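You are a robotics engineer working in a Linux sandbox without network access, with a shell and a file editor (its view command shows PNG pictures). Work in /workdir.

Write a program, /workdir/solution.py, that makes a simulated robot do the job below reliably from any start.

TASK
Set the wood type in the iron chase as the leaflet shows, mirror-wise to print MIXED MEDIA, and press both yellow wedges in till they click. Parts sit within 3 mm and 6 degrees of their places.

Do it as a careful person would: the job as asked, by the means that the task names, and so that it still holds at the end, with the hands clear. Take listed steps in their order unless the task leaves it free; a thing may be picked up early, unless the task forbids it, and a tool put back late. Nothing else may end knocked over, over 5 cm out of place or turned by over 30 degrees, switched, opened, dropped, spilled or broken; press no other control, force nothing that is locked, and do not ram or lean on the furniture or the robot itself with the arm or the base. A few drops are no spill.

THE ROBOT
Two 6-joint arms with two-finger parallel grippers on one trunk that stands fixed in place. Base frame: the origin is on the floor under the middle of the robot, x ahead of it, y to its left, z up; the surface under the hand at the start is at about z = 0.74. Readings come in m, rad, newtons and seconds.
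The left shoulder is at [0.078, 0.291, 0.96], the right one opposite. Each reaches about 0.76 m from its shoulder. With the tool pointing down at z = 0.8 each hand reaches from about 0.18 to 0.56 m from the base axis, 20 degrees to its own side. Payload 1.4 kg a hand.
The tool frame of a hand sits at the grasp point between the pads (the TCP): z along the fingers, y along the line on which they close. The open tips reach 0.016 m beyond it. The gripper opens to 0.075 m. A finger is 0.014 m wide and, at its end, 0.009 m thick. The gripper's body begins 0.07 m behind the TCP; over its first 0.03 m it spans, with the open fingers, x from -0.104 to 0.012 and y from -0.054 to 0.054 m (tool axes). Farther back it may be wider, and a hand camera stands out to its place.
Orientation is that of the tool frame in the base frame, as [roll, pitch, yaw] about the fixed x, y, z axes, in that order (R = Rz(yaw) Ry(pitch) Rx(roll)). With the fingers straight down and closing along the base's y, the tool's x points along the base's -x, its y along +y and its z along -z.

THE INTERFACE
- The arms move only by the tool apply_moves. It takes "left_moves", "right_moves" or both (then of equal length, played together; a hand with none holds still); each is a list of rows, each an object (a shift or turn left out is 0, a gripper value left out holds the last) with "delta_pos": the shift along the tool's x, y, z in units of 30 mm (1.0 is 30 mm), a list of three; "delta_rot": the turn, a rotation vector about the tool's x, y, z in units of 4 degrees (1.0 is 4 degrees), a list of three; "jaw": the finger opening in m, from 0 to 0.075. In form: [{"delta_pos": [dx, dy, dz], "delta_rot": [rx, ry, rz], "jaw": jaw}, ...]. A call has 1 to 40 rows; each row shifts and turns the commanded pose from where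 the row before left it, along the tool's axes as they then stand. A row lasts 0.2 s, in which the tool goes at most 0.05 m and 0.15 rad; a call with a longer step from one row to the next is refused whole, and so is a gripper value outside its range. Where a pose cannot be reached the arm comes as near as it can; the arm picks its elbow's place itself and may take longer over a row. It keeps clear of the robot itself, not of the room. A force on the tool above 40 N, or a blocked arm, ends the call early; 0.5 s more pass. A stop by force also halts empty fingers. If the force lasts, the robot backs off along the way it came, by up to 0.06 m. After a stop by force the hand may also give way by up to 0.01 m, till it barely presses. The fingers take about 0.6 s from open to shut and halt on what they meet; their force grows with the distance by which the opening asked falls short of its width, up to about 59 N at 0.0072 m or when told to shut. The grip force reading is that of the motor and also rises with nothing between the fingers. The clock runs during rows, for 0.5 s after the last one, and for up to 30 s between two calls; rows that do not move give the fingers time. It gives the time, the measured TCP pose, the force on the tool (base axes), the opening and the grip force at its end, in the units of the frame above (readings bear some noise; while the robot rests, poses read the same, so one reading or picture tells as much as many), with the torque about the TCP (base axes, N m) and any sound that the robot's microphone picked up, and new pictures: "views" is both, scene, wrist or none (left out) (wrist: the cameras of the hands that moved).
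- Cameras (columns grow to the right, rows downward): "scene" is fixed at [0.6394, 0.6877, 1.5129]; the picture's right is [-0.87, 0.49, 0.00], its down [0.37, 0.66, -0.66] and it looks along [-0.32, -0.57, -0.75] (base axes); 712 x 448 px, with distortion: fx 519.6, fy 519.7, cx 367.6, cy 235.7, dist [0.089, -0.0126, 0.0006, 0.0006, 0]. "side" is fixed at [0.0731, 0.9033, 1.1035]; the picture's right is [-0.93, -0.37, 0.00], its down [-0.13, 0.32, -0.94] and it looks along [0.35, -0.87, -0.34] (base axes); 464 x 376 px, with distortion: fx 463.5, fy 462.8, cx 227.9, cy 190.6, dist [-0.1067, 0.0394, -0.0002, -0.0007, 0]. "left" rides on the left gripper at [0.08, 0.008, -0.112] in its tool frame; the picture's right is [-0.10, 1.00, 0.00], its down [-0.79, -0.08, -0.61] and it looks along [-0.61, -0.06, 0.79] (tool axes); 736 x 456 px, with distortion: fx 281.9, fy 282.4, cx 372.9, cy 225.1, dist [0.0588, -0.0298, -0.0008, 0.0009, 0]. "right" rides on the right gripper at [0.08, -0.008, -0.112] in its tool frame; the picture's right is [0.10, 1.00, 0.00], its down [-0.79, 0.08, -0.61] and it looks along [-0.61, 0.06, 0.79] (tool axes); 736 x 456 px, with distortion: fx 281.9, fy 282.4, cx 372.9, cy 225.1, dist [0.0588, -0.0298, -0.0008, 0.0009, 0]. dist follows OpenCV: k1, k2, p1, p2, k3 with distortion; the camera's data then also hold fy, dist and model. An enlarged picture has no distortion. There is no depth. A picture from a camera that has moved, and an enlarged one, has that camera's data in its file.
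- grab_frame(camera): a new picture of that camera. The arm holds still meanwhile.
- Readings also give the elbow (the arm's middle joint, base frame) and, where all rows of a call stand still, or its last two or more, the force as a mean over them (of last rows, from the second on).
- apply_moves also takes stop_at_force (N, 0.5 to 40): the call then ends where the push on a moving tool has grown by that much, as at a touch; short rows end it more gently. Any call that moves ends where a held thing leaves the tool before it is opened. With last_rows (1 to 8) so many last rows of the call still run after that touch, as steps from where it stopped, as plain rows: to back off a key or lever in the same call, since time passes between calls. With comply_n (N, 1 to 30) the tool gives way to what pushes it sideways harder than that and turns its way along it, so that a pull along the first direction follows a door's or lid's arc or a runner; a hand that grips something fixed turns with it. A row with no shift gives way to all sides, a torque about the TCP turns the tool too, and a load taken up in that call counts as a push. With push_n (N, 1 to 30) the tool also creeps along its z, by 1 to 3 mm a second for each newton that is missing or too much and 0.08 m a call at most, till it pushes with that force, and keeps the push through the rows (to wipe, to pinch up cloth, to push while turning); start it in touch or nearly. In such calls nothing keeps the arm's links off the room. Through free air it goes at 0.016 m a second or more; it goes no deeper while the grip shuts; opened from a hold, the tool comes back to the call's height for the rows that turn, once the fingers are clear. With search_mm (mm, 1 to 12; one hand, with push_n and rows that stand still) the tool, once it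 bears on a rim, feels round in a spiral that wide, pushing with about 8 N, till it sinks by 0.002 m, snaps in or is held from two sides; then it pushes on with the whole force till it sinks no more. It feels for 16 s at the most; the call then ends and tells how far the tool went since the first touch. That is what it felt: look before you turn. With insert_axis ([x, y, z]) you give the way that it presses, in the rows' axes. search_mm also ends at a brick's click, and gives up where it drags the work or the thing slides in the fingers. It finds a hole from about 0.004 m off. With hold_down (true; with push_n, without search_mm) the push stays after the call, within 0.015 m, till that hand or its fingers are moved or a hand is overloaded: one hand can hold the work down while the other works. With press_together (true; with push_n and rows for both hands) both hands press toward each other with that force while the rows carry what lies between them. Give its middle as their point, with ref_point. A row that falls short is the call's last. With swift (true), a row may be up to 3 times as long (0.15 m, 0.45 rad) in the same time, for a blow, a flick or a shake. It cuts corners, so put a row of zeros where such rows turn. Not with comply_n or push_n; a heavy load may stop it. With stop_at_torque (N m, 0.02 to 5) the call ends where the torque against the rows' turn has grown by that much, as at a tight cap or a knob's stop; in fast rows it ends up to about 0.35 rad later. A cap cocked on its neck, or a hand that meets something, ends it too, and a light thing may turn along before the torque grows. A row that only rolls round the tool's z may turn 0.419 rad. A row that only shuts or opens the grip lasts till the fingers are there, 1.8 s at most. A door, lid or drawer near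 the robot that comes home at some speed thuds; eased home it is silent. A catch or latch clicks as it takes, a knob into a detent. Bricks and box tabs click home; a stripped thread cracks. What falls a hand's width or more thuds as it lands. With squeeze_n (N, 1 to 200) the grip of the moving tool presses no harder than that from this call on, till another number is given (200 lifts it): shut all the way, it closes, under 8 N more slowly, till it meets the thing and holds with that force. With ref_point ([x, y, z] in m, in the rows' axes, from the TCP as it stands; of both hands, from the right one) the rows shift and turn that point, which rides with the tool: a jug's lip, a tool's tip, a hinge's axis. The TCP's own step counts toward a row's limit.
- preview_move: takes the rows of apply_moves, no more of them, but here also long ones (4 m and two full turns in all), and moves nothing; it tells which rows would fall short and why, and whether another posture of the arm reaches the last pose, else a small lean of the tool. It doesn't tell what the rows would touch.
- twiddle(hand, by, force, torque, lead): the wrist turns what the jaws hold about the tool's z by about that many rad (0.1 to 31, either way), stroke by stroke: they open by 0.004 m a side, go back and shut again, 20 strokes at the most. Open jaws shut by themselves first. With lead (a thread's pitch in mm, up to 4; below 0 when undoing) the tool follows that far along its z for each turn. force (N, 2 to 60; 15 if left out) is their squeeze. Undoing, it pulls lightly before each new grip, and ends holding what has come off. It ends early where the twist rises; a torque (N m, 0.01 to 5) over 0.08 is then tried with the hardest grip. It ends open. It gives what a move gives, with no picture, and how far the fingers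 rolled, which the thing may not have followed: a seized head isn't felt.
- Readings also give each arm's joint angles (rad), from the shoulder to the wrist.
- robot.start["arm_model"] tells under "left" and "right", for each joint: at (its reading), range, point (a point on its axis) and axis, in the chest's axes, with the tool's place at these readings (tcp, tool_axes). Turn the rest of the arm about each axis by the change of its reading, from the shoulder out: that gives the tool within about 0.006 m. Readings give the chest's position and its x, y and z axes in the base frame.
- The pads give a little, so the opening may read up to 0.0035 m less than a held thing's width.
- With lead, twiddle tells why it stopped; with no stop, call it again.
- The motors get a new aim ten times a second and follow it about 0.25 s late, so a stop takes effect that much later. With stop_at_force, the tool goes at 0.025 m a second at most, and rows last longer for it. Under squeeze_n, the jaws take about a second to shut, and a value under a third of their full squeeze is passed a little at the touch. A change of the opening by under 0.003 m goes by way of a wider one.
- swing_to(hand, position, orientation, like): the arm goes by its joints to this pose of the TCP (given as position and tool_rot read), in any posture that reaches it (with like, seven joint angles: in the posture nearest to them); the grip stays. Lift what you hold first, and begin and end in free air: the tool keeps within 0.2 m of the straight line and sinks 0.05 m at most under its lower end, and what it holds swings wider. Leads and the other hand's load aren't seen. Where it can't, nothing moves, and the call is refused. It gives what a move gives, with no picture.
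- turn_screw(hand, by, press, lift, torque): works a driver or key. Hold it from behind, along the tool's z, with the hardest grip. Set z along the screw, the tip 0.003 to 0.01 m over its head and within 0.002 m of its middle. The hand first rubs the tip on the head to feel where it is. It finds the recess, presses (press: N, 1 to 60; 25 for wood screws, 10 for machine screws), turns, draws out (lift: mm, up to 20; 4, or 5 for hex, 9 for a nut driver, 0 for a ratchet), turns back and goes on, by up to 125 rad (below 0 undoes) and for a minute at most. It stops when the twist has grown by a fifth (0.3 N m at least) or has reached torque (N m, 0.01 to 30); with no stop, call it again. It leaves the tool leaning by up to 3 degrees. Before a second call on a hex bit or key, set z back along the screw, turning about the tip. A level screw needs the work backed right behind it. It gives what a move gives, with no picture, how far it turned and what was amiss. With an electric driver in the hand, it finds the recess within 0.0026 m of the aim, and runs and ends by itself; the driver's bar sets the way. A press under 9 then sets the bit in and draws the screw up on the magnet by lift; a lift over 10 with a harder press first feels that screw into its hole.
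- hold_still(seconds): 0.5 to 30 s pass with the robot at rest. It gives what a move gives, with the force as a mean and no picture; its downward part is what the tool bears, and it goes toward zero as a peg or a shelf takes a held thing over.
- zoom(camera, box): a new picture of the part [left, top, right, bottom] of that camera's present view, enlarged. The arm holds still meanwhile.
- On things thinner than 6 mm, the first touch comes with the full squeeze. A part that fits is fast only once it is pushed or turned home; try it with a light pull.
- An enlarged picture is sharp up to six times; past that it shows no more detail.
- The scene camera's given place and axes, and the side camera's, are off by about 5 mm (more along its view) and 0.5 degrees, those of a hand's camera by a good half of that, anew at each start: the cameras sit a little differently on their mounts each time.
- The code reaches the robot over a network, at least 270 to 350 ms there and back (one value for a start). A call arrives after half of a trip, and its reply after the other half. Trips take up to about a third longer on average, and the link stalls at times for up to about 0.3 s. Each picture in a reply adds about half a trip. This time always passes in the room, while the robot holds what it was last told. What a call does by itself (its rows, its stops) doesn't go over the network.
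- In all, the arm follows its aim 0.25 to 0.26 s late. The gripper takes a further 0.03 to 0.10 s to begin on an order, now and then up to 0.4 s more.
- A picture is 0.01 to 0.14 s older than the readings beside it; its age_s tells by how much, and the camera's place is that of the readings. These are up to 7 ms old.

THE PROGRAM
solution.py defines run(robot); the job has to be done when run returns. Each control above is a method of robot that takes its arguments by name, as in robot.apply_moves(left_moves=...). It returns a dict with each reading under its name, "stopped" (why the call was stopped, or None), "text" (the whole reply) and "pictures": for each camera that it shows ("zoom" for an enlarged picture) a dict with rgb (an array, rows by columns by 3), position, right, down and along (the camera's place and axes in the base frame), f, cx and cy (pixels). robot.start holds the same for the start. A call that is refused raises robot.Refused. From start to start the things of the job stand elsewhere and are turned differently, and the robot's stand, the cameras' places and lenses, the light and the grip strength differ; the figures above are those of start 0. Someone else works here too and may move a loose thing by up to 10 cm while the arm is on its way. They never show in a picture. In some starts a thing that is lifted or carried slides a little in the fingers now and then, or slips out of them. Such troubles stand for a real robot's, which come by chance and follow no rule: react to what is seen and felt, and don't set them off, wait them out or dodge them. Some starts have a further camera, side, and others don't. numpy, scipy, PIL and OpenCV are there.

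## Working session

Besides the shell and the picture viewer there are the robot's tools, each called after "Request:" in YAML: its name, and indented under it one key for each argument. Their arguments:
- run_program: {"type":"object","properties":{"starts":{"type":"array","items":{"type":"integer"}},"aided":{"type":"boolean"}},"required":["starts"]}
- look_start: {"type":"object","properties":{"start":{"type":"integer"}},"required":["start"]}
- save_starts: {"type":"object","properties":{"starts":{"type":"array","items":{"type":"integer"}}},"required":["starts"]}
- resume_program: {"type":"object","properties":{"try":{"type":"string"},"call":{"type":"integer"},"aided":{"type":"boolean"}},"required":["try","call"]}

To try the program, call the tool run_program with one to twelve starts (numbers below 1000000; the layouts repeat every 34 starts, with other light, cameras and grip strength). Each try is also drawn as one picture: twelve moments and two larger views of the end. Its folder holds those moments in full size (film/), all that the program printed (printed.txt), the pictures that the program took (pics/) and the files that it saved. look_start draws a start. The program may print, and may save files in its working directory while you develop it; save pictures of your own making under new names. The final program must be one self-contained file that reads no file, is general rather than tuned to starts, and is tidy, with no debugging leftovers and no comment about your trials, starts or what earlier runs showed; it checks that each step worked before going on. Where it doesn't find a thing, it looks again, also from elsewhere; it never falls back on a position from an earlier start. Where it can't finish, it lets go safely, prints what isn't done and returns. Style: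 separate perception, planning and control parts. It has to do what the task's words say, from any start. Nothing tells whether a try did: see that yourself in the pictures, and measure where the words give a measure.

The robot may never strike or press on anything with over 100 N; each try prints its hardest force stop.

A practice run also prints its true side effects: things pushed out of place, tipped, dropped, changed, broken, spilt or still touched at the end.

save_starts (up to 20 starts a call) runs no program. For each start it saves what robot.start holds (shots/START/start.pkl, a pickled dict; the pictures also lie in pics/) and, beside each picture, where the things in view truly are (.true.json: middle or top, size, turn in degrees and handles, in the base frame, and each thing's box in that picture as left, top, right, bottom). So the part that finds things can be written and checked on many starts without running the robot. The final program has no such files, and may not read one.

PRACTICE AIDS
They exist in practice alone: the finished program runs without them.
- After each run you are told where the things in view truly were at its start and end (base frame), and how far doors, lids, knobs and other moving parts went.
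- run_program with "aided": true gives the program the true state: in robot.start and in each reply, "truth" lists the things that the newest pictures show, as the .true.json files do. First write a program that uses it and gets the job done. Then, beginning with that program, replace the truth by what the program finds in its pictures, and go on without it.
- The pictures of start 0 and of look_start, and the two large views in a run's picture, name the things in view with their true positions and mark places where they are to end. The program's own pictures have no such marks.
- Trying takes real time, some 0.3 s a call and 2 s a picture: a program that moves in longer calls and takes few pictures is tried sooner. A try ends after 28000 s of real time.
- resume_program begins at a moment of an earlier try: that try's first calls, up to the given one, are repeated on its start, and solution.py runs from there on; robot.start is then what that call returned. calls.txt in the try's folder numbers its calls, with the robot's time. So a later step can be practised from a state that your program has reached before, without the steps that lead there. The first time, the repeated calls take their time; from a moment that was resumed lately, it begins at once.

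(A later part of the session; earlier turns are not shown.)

Request:
run_program:
  starts: [2,7,8]
  aided: true

```text
start 2: the program ran to its end; ended at 628 s after 212 calls; force stops 0; side effects: wt x0 on the floor; picture: runs/020_start2/film.png
truly, at the start (base frame, m): iron chase middle [0.429, -0.038, 0.754], turned -90.0 degrees; letter m block middle [0.39, 0.123, 0.758], turned 112.0 degrees; letter i block middle [0.338, -0.345, 0.758], turned 155.0 degrees; letter x block middle [0.487, 0.358, 0.757], turned -107.0 degrees; letter e block middle [0.589, -0.317, 0.758], turned 100.0 degrees; letter d block middle [0.403, 0.321, 0.758], turned -168.0 degrees; red diamond block middle [0.338, -0.199, 0.758], turned 11.0 degrees; blue star block middle [0.323, 0.028, 0.757], turned 124.0 degrees; letter m block middle [0.383, 0.254, 0.758], turned 105.0 degrees; letter e block middle [0.453, -0.412, 0.758], turned 86.0 degrees; letter d block middle [0.322, 0.186, 0.756], turned -117.0 degrees; letter i block middle [0.4, -0.379, 0.758], turned 33.0 degrees; letter a block middle [0.492, 0.306, 0.758], turned 75.0 degrees; spacing bar middle [0.549, 0.068, 0.752], turned 94.0 degrees; yellow wedge middle [0.585, 0.198, 0.756], turned -13.0 degrees; yellow wedge middle [0.598, -0.259, 0.756], turned -84.0 degrees
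truly, at the end (base frame, m): iron chase middle [0.429, -0.038, 0.754], turned -90.0 degrees; letter m block middle [0.458, -0.114, 0.763], turned -90.0 degrees; letter i block middle [0.458, -0.087, 0.763], turned -90.0 degrees; letter x block middle [0.828, 0.762, 0.02], turned -180.0 degrees; letter e block middle [0.589, -0.317, 0.758], turned 100.0 degrees; letter d block middle [0.403, 0.321, 0.758], turned -168.0 degrees; red diamond block middle [0.338, -0.199, 0.758], turned 11.0 degrees; blue star block middle [0.323, 0.028, 0.757], turned 124.0 degrees; letter m block middle [0.383, 0.254, 0.758], turned 105.0 degrees; letter e block middle [0.453, -0.412, 0.758], turned 86.0 degrees; letter d block middle [0.322, 0.186, 0.756], turned -117.0 degrees; letter i block middle [0.4, -0.379, 0.758], turned 33.0 degrees; letter a block middle [0.492, 0.306, 0.758], turned 75.0 degrees; spacing bar middle [0.549, 0.068, 0.752], turned 94.0 degrees; yellow wedge middle [0.585, 0.198, 0.756], turned -13.0 degrees; yellow wedge middle [0.598, -0.259, 0.756], turned -84.0 degrees
Setback: the letter M has slipped from the fingers.
Setback: the letter M has slipped from the fingers.
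Setback: the letter X has slipped from the fingers.
Stopped, since no letter X is to be seen.
Not done: letter X (far row), letter E (far row), letter D (far row), red diamond (far row), spacing bar (middle row), blue star (near row), letter M (near row), letter E (near row), letter D (near row), letter I (near row), letter A (near row), yellow wedge (far row), yellow wedge (near row).

start 7: the program ran to its end; ended at 844 s after 307 calls; force stops 0; side effects: none; picture: runs/020_start7/film.png
truly, at the start (base frame, m): iron chase middle [0.511, 0.105, 0.754], turned -2.0 degrees; letter m block middle [0.422, 0.483, 0.758], turned -110.0 degrees; letter i block middle [0.324, -0.005, 0.756], turned 118.0 degrees; letter x block middle [0.567, 0.396, 0.758], turned -96.0 degrees; letter e block middle [0.302, 0.059, 0.752], turned -17.0 degrees; letter d block middle [0.614, 0.264, 0.758], turned -115.0 degrees; red diamond block middle [0.59, -0.044, 0.758], turned -177.0 degrees; blue star block middle [0.48, 0.243, 0.758], turned 91.0 degrees; letter m block middle [0.336, 0.37, 0.758], turned -40.0 degrees; letter e block middle [0.514, -0.086, 0.758], turned -77.0 degrees; letter d block middle [0.312, 0.292, 0.755], turned -52.0 degrees; letter i block middle [0.356, -0.17, 0.758], turned -106.0 degrees; letter a block middle [0.501, 0.472, 0.758], turned 54.0 degrees; spacing bar middle [0.479, 0.316, 0.752], turned -175.0 degrees; yellow wedge middle [0.644, 0.207, 0.756], turned -3.0 degrees; yellow wedge middle [0.354, -0.076, 0.756], turned 117.0 degrees
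truly, at the end (base frame, m): iron chase middle [0.511, 0.105, 0.754], turned -2.0 degrees; letter m block middle [0.422, 0.483, 0.758], turned -110.0 degrees; letter i block middle [0.561, 0.133, 0.763], turned 178.0 degrees; letter x block middle [0.538, 0.134, 0.763], turned 178.0 degrees; letter e block middle [0.51, 0.135, 0.763], turned -2.0 degrees; letter d block middle [0.614, 0.264, 0.758], turned -115.0 degrees; red diamond block middle [0.59, -0.044, 0.758], turned -177.0 degrees; blue star block middle [0.481, 0.241, 0.758], turned 94.0 degrees; letter m block middle [0.588, 0.132, 0.763], turned -2.0 degrees; letter e block middle [0.514, -0.086, 0.758], turned -77.0 degrees; letter d block middle [0.375, 0.213, 0.76], turned -48.0 degrees; letter i block middle [0.356, -0.17, 0.758], turned -106.0 degrees; letter a block middle [0.501, 0.472, 0.758], turned 54.0 degrees; spacing bar middle [0.48, 0.32, 0.752], turned -174.0 degrees; yellow wedge middle [0.644, 0.207, 0.756], turned -3.0 degrees; yellow wedge middle [0.354, -0.076, 0.756], turned 117.0 degrees
Setback: the letter D has slipped from the fingers.
Setback: the fingers do not get around the letter D.
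Setback: the letter D has slipped from the fingers.
Setback: the letter D lies otherwise than thought.
Setback: the letter D is not where it was.
Setback: the letter D is not where it was.
Setback: the letter D is not where it was.
Setback: the letter D is not where it was.
Setback: the letter D is not where it was.
Setback: the letter D has slipped from the fingers.
Setback: the fingers do not get around the letter D.
Setback: the fingers do not get around the letter D.
Setback: the letter D has slipped from the fingers.
Stopped, since the work makes no headway.
Not done: letter D (far row), red diamond (far row), spacing bar (middle row), blue star (near row), letter M (near row), letter E (near row), letter D (near row), letter I (near row), letter A (near row), yellow wedge (far row), yellow wedge (near row).

start 8: the program ran to its end; ended at 1371 s after 445 calls; force stops 0; side effects: none; picture: runs/020_start8/film.png
truly, at the start (base frame, m): iron chase middle [0.332, 0.1, 0.754], turned -90.0 degrees; letter m block middle [0.506, 0.358, 0.758], turned 47.0 degrees; letter i block middle [0.27, -0.061, 0.758], turned -125.0 degrees; letter x block middle [0.518, 0.071, 0.758], turned 94.0 degrees; letter e block middle [0.362, -0.283, 0.758], turned -67.0 degrees; letter d block middle [0.384, 0.441, 0.758], turned -129.0 degrees; red diamond block middle [0.216, -0.205, 0.755], turned 34.0 degrees; blue star block middle [0.426, -0.257, 0.758], turned 90.0 degrees; letter m block middle [0.45, 0.119, 0.758], turned -7.0 degrees; letter e block middle [0.218, -0.005, 0.755], turned -103.0 degrees; letter d block middle [0.409, 0.501, 0.756], turned 66.0 degrees; letter i block middle [0.471, -0.181, 0.758], turned 82.0 degrees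; letter a block middle [0.202, 0.182, 0.752], turned -12.0 degrees; spacing bar middle [0.482, -0.052, 0.752], turned 93.0 degrees; yellow wedge middle [0.497, 0.238, 0.756], turned -135.0 degrees; yellow wedge middle [0.545, -0.143, 0.756], turned -146.0 degrees
truly, at the end (base frame, m): iron chase middle [0.333, 0.1, 0.754], turned -90.0 degrees; letter m block middle [0.303, 0.055, 0.763], turned -90.0 degrees; letter i block middle [0.362, 0.05, 0.763], turned -90.0 degrees; letter x block middle [0.362, 0.074, 0.763], turned -90.0 degrees; letter e block middle [0.362, 0.102, 0.763], turned -90.0 degrees; letter d block middle [0.303, 0.112, 0.763], turned -90.0 degrees; red diamond block middle [0.362, 0.159, 0.763], turned 90.0 degrees; blue star block middle [0.303, 0.021, 0.763], turned -90.0 degrees; letter m block middle [0.362, 0.024, 0.763], turned -90.0 degrees; letter e block middle [0.303, 0.085, 0.763], turned -90.0 degrees; letter d block middle [0.362, 0.128, 0.763], turned -90.0 degrees; letter i block middle [0.303, 0.135, 0.763], turned 90.0 degrees; letter a block middle [0.202, 0.182, 0.752], turned -12.0 degrees; spacing bar middle [0.333, 0.099, 0.757], turned 90.0 degrees; yellow wedge middle [0.497, 0.238, 0.756], turned -135.0 degrees; yellow wedge middle [0.545, -0.143, 0.756], turned -146.0 degrees
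Setback: the letter X has slipped from the fingers.
Setback: the red diamond has slipped from the fingers.
Setback: the red diamond has slipped from the fingers.
Setback: the spacing bar has slipped from the fingers.
Setback: the spacing bar has slipped from the fingers.
Setback: the letter E is not where it was.
Setback: the letter A is not where it was.
Setback: the letter A is not where it was.
Setback: the letter A is not where it was.
Setback: the letter A is not where it was.
Setback: the letter A is not where it was.
Setback: the letter A is not where it was.
Setback: the letter A is not where it was.
Setback: the letter A is not where it was.
Setback: the letter A is not where it was.
Setback: the letter A is not where it was.
Setback: the letter A is not where it was.
Setback: the letter A is not where it was.
Stopped, since the work makes no headway.
Not done: letter A (near row), yellow wedge (far row), yellow wedge (near row).
```

```bash
cd /workdir; for r in 2 7 8; do echo == $r; grep -E '!!|DROP|plan_move' runs/020_start$r/log.txt | sed -E 's/tool\(x.*\) open/open/; s/letter //; s/plan_move -> //; s/Setback the//' | cut -c1-130 | awk -v r=$r 'r!=8 || NR<34 || /DROP/' | grep -vE 'cost [01]\..*DIRECT'; done
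```

```text
== 2
#44 M right cost 1.9 pitch +20 open 52 (395.6 117.3 745.3 | -0.2 -1.1 y110.8) to (433.7 -216.0 746.0 | 0.0 -0.0 y98.6)
#68 DROP mid M
#72 !!  M has slipped from the fingers
#74 M right cost 1.3 pitch +0 open 52 (418.0 -177.8 744.8 | 0.7 -0.4 y178.9) to (433.7 -216.0 746.0 | 0.0 -0.0 y98.6)
#82 DROP mid M
#86 !!  M has slipped from the fingers
#134 DROP tip X
#140 !!  X has slipped from the fingers
#211 !! Stuck no X is to be seen
== 7
#127 DROP late D
#131 !!  D has slipped from the fingers
#137 D left cost 1.4 pitch +55 open 44 (465.0 177.9 766.7 | -89.4 -0.6 y-19.2) to (556.1 227.1 750.2 | -12.0 -0.0 y-72.7)
#164 !!  fingers do not get around the D
#173 DROP tip D
#179 !!  D has slipped from the fingers
#181 D left cost 2.9 pitch +0 open 37 (565.0 193.3 760.4 | -0.7 -89.3 y174.3) to (568.3 230.8 760.0 | 0.0 -90.0 y0.0)
#199 D left cost 2.7 pitch -40 open 56 (568.2 229.4 761.5 | -1.6 -88.3 y131.8) to (418.7 232.2 748.9 | 0.0 -12.0 y-82.7)
#201 !!  D lies otherwise than thought
#201 D left cost 2.7 pitch -40 open 56 (571.6 231.4 761.5 | -0.1 89.7 y38.4) to (417.9 232.2 748.9 | -0.0 12.0 y77.3)
#207 !!  D is not where it was
#209 D left cost 2.7 pitch -40 open 56 (569.7 233.3 760.8 | -0.0 89.8 y-173.3) to (418.7 232.2 748.9 | -0.0 12.0 y97.3)
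#215 !!  D is not where it was
#217 D left cost 2.7 pitch -40 open 56 (569.7 233.6 760.8 | -0.1 89.7 y-174.8) to (418.7 232.2 748.9 | -0.0 12.0 y97.3)
#223 !!  D is not where it was
#225 D left cost 2.7 pitch -40 open 56 (570.0 233.6 760.8 | 0.0 89.7 y-156.8) to (418.7 232.2 748.9 | -0.0 12.0 y97.3)
#231 !!  D is not where it was
#233 D left cost 2.7 pitch -40 open 56 (569.6 233.7 761.1 | -0.0 89.8 y-166.4) to (418.7 232.2 748.9 | -0.0 12.0 y97.3)
#239 !!  D is not where it was
#241 D left cost 2.7 pitch -40 open 56 (569.7 233.8 760.8 | 0.0 89.8 y-158.5) to (418.7 232.2 748.9 | -0.0 12.0 y97.3)
#249 DROP mid D
#253 !!  D has slipped from the fingers
#255 D left cost 1.4 pitch +35 open 56 (471.0 259.0 769.9 | -1.1 -0.4 y-69.2) to (412.8 225.7 764.1 | 0.0 78.0 y-122.7)
#266 !!  fingers do not get around the D
#266 D left cost 2.4 pitch +35 open 56 (472.8 263.5 767.1 | -0.8 -0.5 y-69.3) to (412.8 225.7 764.1 | 0.0 78.0 y-122.7)
#277 !!  fingers do not get around the D
#277 D left cost 2.7 pitch -50 open 56 (472.4 261.8 766.9 | -0.9 -0.4 y-69.5) to (419.7 224.2 764.1 | -0.0 78.0 y-82.7)
#292 D left cost 1.3 pitch +55 open 56 (418.2 222.1 759.4 | 0.2 89.7 y133.9) to (417.2 232.5 748.9 | 0.0 12.0 y57.3)
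#302 DROP late D
#306 !!  D has slipped from the fingers
== 8
#63 X left cost 1.8 pitch +20 open 46 (529.6 58.1 746.1 | 0.0 0.3 y91.9) to (450.8 80.8 746.0 | 0.0 -0.0 y-2.4)
#72 DROP mid X
#76 !!  X has slipped from the fingers
#139 DROP late red diamond
#143 !!  red diamond has slipped from the fingers
#153 DROP lift red diamond
#157 !!  red diamond has slipped from the fingers
#189 DROP over spacing bar
#193 !!  spacing bar has slipped from the fingers
#205 DROP late spacing bar
#209 !!  spacing bar has slipped from the fingers
#279 E right cost 1.8 pitch -15 open 41 (228.4 -10.4 743.7 | 10.4 1.9 y-104.0) to (268.7 -86.7 746.0 | 0.0 -0.0 y-102.4)
#286 !!  E is not where it was
#297 E left cost 1.8 pitch -15 open 41 (227.1 -11.9 743.1 | 10.6 1.8 y-104.2) to (268.7 -86.7 746.0 | 0.0 -0.0 y-62.4)
#370 !!  A is not where it was
```

```bash
cd /workdir; ls; wc src/*.py; ls runs | tail -30
```

```text
build.py
exp
pics
runs
shots
solution.py
src
start0
truth.py
   113    368   3021 src/a_geometry.py
   273   1747  12998 src/b_shapes.py
   211   1421  11095 src/c_edges.py
   240   1775  13641 src/d_search.py
   292   1851  15257 src/e_world.py
    92    587   4289 src/f_kinematics.py
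    32    140   1481 src/g_calibration.py
   353   2578  18663 src/g_planning.py
   149    755   7104 src/h_arm.py
   445   2126  19938 src/i_job.py
  2200  13348 107487 total
011_start9
012_start0
013_start0
013_start3
013_start9
014_start0
014_start3
014_start9
015_start9
016_start9
017_start0
017_start10
017_start16
017_start17
017_start18
017_start4
017_start5
018_start10
018_start16
018_start17
018_start18
019_start1
019_start10
019_start16
019_start17
019_start19
019_start6
020_start2
020_start7
020_start8
```

```bash
cd /workdir; cat src/i_job.py
```

```text
# ======================================================================================
# Control: the job
# ======================================================================================

SURVEY = ((0.27, 0.40, 0.99, 5), (0.30, 0.10, 0.98, -10), (0.36, 0.22, 0.95, -25), (0.30, 0.0, 0.95, -30))
TILES, WIDE_VIEW = ([20, 0, 400, 236], [336, 0, 716, 236]), [70, 0, 666, 369]
SQUEEZE, LET_GO = 9 * MM, 14 * MM
PATIENCE = 24


class Setback(Exception):
    """A step has gone wrong in a way that a new look and a new plan may mend."""


class Stuck(Exception):
    """The job cannot be carried on."""


def survey_pose(side, number):
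    x, y, z, yaw = SURVEY[number]
    return upright(x, SIDES[side] * y, z, SIDES[side] * yaw * DEG)


def view_for(kind):
    return WIDE_VIEW if kind is BAR else CLOSE_UP


@dataclass
class Load:
    """A part in a hand: the width that the fingers hold, its pose in the tool's frame, and the tool's pose at taking."""
    arm: Arm
    part: Part
    width: float
    hold: np.ndarray
    origin: np.ndarray

    def tool_for(self, frame):
        return frame @ inverse(self.hold)

    def grip(self):
        return Grip(inverse(self.hold), self.width, self.width + LET_GO)

    def lift(self):
        """How much higher a deeply gripped part must go in for the fingertips to pass over the rim and the bar."""
        depth = self.part.kind.size[2] - apply(inverse(self.hold), hand_points(0)[:4])[:, 2].min()
        return np.clip(depth - 9.5 * MM, 0, 3 * MM) * (self.part.kind is not BAR)

    def points(self):
        """Points of the part in the tool's frame, lowered by as much as it may droop."""
        points = apply(self.hold, self.part.kind.points())
        return points + 0.2 * np.abs(points[:, :1]) * Z


class Typesetter:
    def __init__(self, robot):
        self.arms = [Arm(robot, side) for side in SIDES]
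        self.world, self.load, self.clicked = None, None, set()
        self.last_seen, self.sought_in_vain = np.array([0.4, 0.0]), Counter()

    # ---- getting about ----

    def make_way_for(self, arm):
        for other in self.arms:
            if other is not arm:
                self.park(other)

    def park(self, arm):
        if arm.miss(survey_pose(arm.side, 0)) > 0.04:
            self.travel(arm, survey_pose(arm.side, 0))

    def travel(self, arm, tool, jaw=None):
        points, load = hand_points(max(arm.gap, jaw or 0)), self.load
        if load:
            points = np.vstack([points, load.points()])
        for _ in range(3):
            arm.follow(route(arm, arm.tool(), tool, points, self.world, self.world.obstacles(load and load.part)), jaw=jaw)
            self.feel_load()
            if arm.miss(tool) < 15 * MM:
                return
            self.rise(arm, 20 * MM)
        raise Setback("the arm does not get where it should")

    def rise(self, arm, height=HOVER):
        arm.follow([raised(arm.tool(), height)], 3 * GENTLE, touching=True)

    # ---- looking ----

    def survey(self):
        """Calibrates both arms on the chase, from afar and then from close by, and takes stock of the table."""
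        shots, sightings = [], []
        for arm in self.arms:
            arm.follow([survey_pose(arm.side, 0)])
        for arm in self.arms:
            for number in range(len(SURVEY)):
                if number < 2 or not any(seen.side == arm.side for seen in sightings):
                    arm.follow([survey_pose(arm.side, number)])
                    pictures = [arm.look(box) for box in (None, *TILES)]
                    shots.append((arm, arm.read_joints(), pictures))
                    sightings += arm.sighting(find_chase(pictures[0], EVERYWHERE))
            arm.follow([survey_pose(arm.side, 0)])
        if not sightings:
            raise Stuck("the chase is nowhere to be seen")
        self.adjust(shots, sightings)
        for arm in self.arms:
            found = plan_poke(self.world, [arm], [25 * MM * Z], [], (0, 180))
            if found:
                self.make_way_for(arm)
                self.travel(arm, self.world.chase @ shift(z=50 * MM) @ found[1])
                sightings += 3 * arm.sighting(self.world.fit_chase(arm.look(WIDE_VIEW), radius=20 * MM))
        self.adjust(shots, sightings)
        for _, _, (_, *tiles) in shots:
            for picture in tiles:
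                self.world.scan(picture)

    def adjust(self, shots, sightings):
        """Sets the arms' offsets by the sightings, and builds the world anew from the (arm, joints, pictures) shots."""
        offsets, frame = calibrate(sightings)
        for arm, joints, pictures in shots:
            arm.offsets = offsets[arm.side]
            for picture in pictures:
                picture.camera = forward(arm.side, joints + arm.offsets) @ arm.mount
        self.world = World(Table([pictures[0] for _, _, pictures in shots]), frame)

    def look_at(self, point, yaw=0.0, box=CLOSE_UP):
        """A picture of the table around the point, or None if no arm can take one."""
        found = viewpoint(self.world, self.arms, point, yaw)
        if not found:
            return None
        arm, tool = found
        self.make_way_for(arm)
        self.travel(arm, tool, WIDEST)
        return arm.look(box)

    def examine(self, point):
        picture = self.look_at(point[:2])
        if picture:
            self.world.observe(picture)

    def search(self, needed):
        """Looks over the table for the missing parts, and from other sides too while the needed kind is not found."""
        world = self.world
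        for yaw in (0, 60 * DEG, -60 * DEG):
            for point in lookouts(world.table, self.last_seen):
                picture = world.missing() and self.look_at(point, yaw)
                if picture:
                    world.observe(picture)
                    world.scan_fallen(picture)
            if needed not in world.missing() or any(part.kind is needed for part in world.loose()):
                self.sought_in_vain = world.missing()
                return
        raise Stuck(f"no {needed.name} is to be seen")

    def find_chase_again(self, arm, picture):
        """Tracks the chase in the picture, or else from higher up."""
        held = self.load and self.load.part
        if not self.world.track_chase(picture, held):
            self.rise(arm, 0.06)
            if not any(self.world.track_chase(arm.look(box), held) for box in (WIDE_VIEW, None)):
                raise Setback("the chase is not where it was")

    def confirm(self, arm, part, afresh=False):
        """Measures a part from close by, afresh also its kind and its neighbours; gives how far off it was."""
        world, picture, expected = self.world, arm.look(view_for(part.kind)), part.frame
        self.last_seen, part.quality = part.middle()[:2], 0.0
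        if world.beside_chase(part.middle()) < 0.04:
            world.track_chase(picture)
        if afresh:
            world.review(picture, [other for other in world.loose()
                                   if other is not part and distance(other.frame, part.frame) < 0.12])
            if not world.recognise(picture, part):
                raise Setback(f"what seemed a {part.kind.name} is something else")
        if not world.review(picture, [part]):
            world.forget(part)
            world.scan(picture)
            raise Setback(f"the {part.kind.name} is not where it was")
        points = part.kind.points()
        return np.linalg.norm(apply(part.frame, points) - apply(expected, points), axis=1).max()

    def proofread(self):
        """Looks over both halves of the chase, and once more at each part that is then in doubt."""
        for x in (0.045, -0.045):
            self.examine(apply(self.world.chase, (x, 0, 0)))
        for part in self.world.inside():
            if not part.quality:
                self.examine(part.middle())

    # ---- holding ----

    def feel_load(self):
        """Notices by the fingers' opening when the part in the hand has been lost."""
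        load = self.load
        if load and load.arm.gap < load.width - 5.5 * MM:
            self.last_seen, self.load = load.arm.tool()[:2, 3], None
            self.world.forget(load.part)
            self.rise(load.arm, 25 * MM)
            raise Setback(f"the {load.part.kind.name} has slipped from the fingers")

    def see_load(self):
        """Measures how the part sits in the fingers, and gives the picture."""
        load = self.load
        picture = load.arm.look(view_for(load.part.kind))
        fit = fit_held(picture, load.part.kind, load.arm.tool(), load.hold, self.world.blockers(load.part))
        if fit.score > 0.55:
            load.hold = inverse(load.arm.tool()) @ fit.frame
        load.part.frame = load.arm.tool() @ load.hold
        return picture

    def take(self, plan):
        arm, part, grip = plan.arm, plan.part, plan.grip
        self.make_way_for(arm)
        self.travel(arm, raised(part.frame @ grip.tool, HOVER), grip.opening)
        moved = self.confirm(arm, part, afresh=True)
        if moved > 18 * MM or np.isinf(taking_costs(arm, part, [grip], self.world, 1.3)[0]):
            raise Setback(f"the {part.kind.name} lies otherwise than thought")
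        part.failed_grips.append(grip.tool)
        try:
            self.close_on(arm, part, grip)
        except Setback:
            arm.set_jaw(grip.opening)
            self.rise(arm)
            raise
        hold = squared_up(inverse(arm.tool()) @ part.frame, part.kind)
        self.load, part.place = Load(arm, part, grip.width, hold, arm.tool()), None
        self.rise(arm, CARRY)
        self.feel_load()
        self.see_load()

    def close_on(self, arm, part, grip):
        """Brings the fingers around a part and shuts them; with a slant, the lower one may rest on the mat."""
        arm.settle(raised(part.frame @ grip.tool, 16 * MM + grip.dip), 4 * MM)
        if self.confirm(arm, part) > 10 * MM:
            raise Setback(f"the {part.kind.name} lies otherwise than thought")
        tool = part.frame @ grip.tool
        arm.settle(raised(tool, 1.5 * grip.dip), 2 * MM, GENTLE)
        if grip.dip:
            arm.follow([raised(tool, -2 * MM)], GENTLE, touching=True)
        height = arm.tool()[2, 3] - tool[2, 3]
        if arm.miss(raised(tool, height)) > 5 * MM or not -5 * MM < height < 4 * MM + grip.dip:
            raise Setback(f"the fingers do not get around the {part.kind.name}")
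        if abs(arm.set_jaw(grip.width - SQUEEZE, pressing=grip.dip > 0) - grip.width + 1.5 * MM) > 3 * MM:
            raise Setback(f"the fingers have missed the {part.kind.name}")

    def let_go(self):
        load = self.load
        load.part.frame, load.part.quality, self.load = load.arm.tool() @ load.hold, 0.0, None
        self.last_seen = load.part.middle()[:2]
        load.arm.set_jaw(load.width + LET_GO)
        self.rise(load.arm)

    def put_down(self, spot):
        load, part = self.load, self.load.part
        self.travel(load.arm, raised(load.tool_for(spot), CARRY))
        self.see_load()
        load.arm.follow([raised(load.tool_for(spot), 12 * MM)], 2 * GENTLE)
        load.arm.follow([raised(load.tool_for(spot), -5 * MM)], GENTLE, touching=True)
        self.feel_load()
        self.let_go()
        stance = part.frame @ part.stance()[0]
        part.frame = raised(levelled(stance), MAT_TOP - stance[2, 3]) @ inverse(part.stance()[0])
        self.confirm(load.arm, part)

    def unload(self):
        """Puts the part in the hand down on a free spot nearby, or else where it came from."""
        load = self.load
        load.part.frame = load.arm.tool() @ load.hold
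        spot = nearest_spot(self.world, load.arm, load.part, load.grip())
        self.put_down(load.origin @ load.hold if spot is None else spot)

    def line_up(self, place, flip, planned):
        """Brings the part in the hand over its place, by sight."""
        load, world = self.load, self.world
        for _ in range(4):
            self.find_chase_again(load.arm, self.see_load())
            if mismatch(load.grip().tool, planned.tool) > 5 * MM and np.isinf(
                    setting_costs(load.arm, place, flip, [load.grip()], world, load.part, 1.3)[0]):
                raise Setback(f"the {load.part.kind.name} has shifted in the fingers")
            tool = load.tool_for(world.chase @ way_in(world, place, load.lift())[0] @ flip)
            seen_from = load.arm.miss(tool)
            if seen_from > 30 * MM:
                self.travel(load.arm, raised(tool, 12 * MM))
            elif seen_from > 2 * MM:
                load.arm.settle(tool, 2 * MM)
            self.feel_load()
            if seen_from < 20 * MM and load.arm.miss(tool) < 3.5 * MM:
                return
        raise Setback(f"the {load.part.kind.name} cannot be lined up with its place")

    def set_in(self, place, flip, planned):
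        """Sets the part in the hand in its place; if it rides up on what it should bear on, once more and lower."""
        load, world, clicks, dive = self.load, self.world, self.load.arm.clicks, 0.0

        def tools():
            return [load.tool_for(world.chase @ frame @ flip) for frame in way_in(world, place, load.lift() - dive)]

        self.travel(load.arm, raised(tools()[0], 12 * MM))
        for _ in range(2):
            self.line_up(place, flip, planned)
            load.arm.follow(tools()[1:], GENTLE, touching=True)
            self.feel_load()
            world.track_chase(self.see_load(), load.part)
            if place.kind is WEDGE and load.arm.clicks > clicks:
                self.clicked.add(place)
            if place in self.clicked or world.is_seated(load.part, place, 8.5 * MM):
                break
            load.arm.follow([raised(load.arm.tool(), 15 * MM), tools()[0]], 2 * GENTLE, touching=True)
            dive = 3 * MM * (world.offset(load.part, place)[:2, 3].max() > 2 * MM)
        else:
            raise Setback(f"the {load.part.kind.name} does not go in")
        self.let_go()
        load.part.place = place
        self.inspect(load.arm, load.part)

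    def inspect(self, arm, part):
        """Checks that a part which has just been handled sits in its place, and the type around it too."""
        place, picture = part.place, arm.look(view_for(part.kind))
        self.find_chase_again(arm, picture)
        part.quality = 0.0
        self.world.review_type(picture)
        if not self.world.holder(place):
            raise Setback(f"the {part.kind.name} does not sit right")

    # ---- pushing ----

    def poise(self, points, boxes):
        """Brings shut fingertips over the first of some points of the chase; gives the arm and a tool pose for each."""
        found = plan_poke(self.world, self.arms, points, boxes)
        if not found:
            raise Stuck("no hand reaches into the chase")
        arm, way = found
        over = shift(*points[0][:2], 42 * MM) @ way
        self.make_way_for(arm)
        self.travel(arm, raised(self.world.chase @ over, 20 * MM), 0.0)
        if arm.gap > 3 * MM and arm.set_jaw(0.0) > 3 * MM:
            raise Stuck("the fingers do not shut")
        for _ in range(2):
            self.find_chase_again(arm, arm.look(WIDE_VIEW))
            arm.settle(self.world.chase @ over, 2 * MM)
        return arm, [self.world.chase @ pose(point) @ way for point in points]

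    def push_bar(self, bar):
        """Pushes the bar up against the far row."""
        lying = inverse(self.world.chase) @ bar.frame
        start = (lying[1, 3] - BAR.size[1] / 2 - BED_HALF[1]) / 2
        points = [np.array([0, y, BED_FLOOR + 5 * MM]) for y in (start, bar.place.frame[1, 3] - 17 * MM)]
        arm, (down, near) = self.poise(points, self.world.obstacles(bar))
        arm.follow([down, pose(self.world.chase[:3, 1] * 14 * MM) @ near], GENTLE, touching=True)
        arm.follow([down, raised(down, 0.055)], 2 * GENTLE, touching=True)
        arm.set_jaw(WIDEST)
        bar.frame = self.world.chase @ bar.place.frame
        self.inspect(arm, bar)

    def press(self, wedge):
        """Presses a wedge down, harder and harder, until it clicks."""
        top = apply(inverse(self.world.chase) @ wedge.frame, WEDGE.size * Z) - 1.5 * MM * X
        arm, (touch,) = self.poise([top], chase_boxes(self.world.chase))
        clicks = arm.clicks
        for depth in (12, 22, 35, 50):
            if arm.clicks == clicks:
                arm.follow([raised(touch, -depth * MM)], GENTLE, touching=True)
        arm.follow([raised(touch, HOVER)], 3 * GENTLE, touching=True)
        if arm.clicks > clicks:
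            self.clicked.add(wedge.place)
        arm.set_jaw(WIDEST)
        self.inspect(arm, wedge)

    # ---- the whole job ----

    def is_done(self, place):
        part = self.world and self.world.holder(place)
        if part and place.kind is BAR:
            beside = sum(other.row == "near" and bool(self.world.holder(other)) for other in PLACES)
            return beside > 2 or self.world.bar_gap(part) < (4 if beside else 2) * MM
        return bool(part) and (place.kind is not WEDGE or place in self.clicked)

    def due(self, places):
        """Those of the places that are not done, but for any in a row that is already locked."""
        locked = [place.row for place in self.clicked]
        return [place for place in places if not self.is_done(place) and place.row not in locked]

    def advance(self, place):
        """One step toward getting a place done."""
        world, part = self.world, self.world.holder(place)
        if part:
            return self.push_bar(part) if place.kind is BAR else self.press(part)
        if world.missing() - self.sought_in_vain or not any(other.kind is place.kind for other in world.loose()):
            return self.search(place.kind)
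        plan = plan_move(world, self.arms, place)
        if plan is None:
            for part in [part for part in world.loose() if part.kind is place.kind]:
                part.quality = 0.0
                self.examine(part.middle())
            raise Setback(f"no grip is found for the {place.kind.name}")
        self.take(plan)
        if plan.spot is None:
            self.set_in(place, plan.flip, plan.grip)
        else:
            self.put_down(plan.spot)
        plan.part.failed_grips.pop()

    def complete(self, places):
        """Works at the places, in their order, until a last look finds them all done."""
        most, patience = 0, PATIENCE
        while patience:
            due = self.due(places)
            try:
                if self.load:
                    self.unload()
                elif due:
                    self.advance(due[0])
                else:
                    self.proofread()
                    if not self.due(places):
                        return
            except Setback as setback:
                print(f"Setback: {setback}.")
            done = sum(map(self.is_done, places))
            most, patience = (done, PATIENCE) if done > most else (most, patience - 1)
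        raise Stuck("the work makes no headway")

    def withdraw(self):
        """Empties the hands and takes them away from the work."""
        for _ in range(3):
            with suppress(Setback):
                if self.load:
                    self.unload()
        for arm in self.arms if self.world else []:
            with suppress(Setback):
                self.park(arm)

    def work(self):
        try:
            self.survey()
            self.complete([place for place in PLACES if place.kind is not WEDGE])
            self.complete(PLACES)
        except (Setback, Stuck) as reason:
            print(f"Stopped, since {reason}.")
        self.withdraw()
        undone = [f"{place.kind.name} ({place.row} row)" for place in PLACES if not self.is_done(place)]
        print(f"Not done: {', '.join(undone)}." if undone else "The type is set and both wedges have clicked.")


def run(robot):
    Typesetter(robot).work()
```

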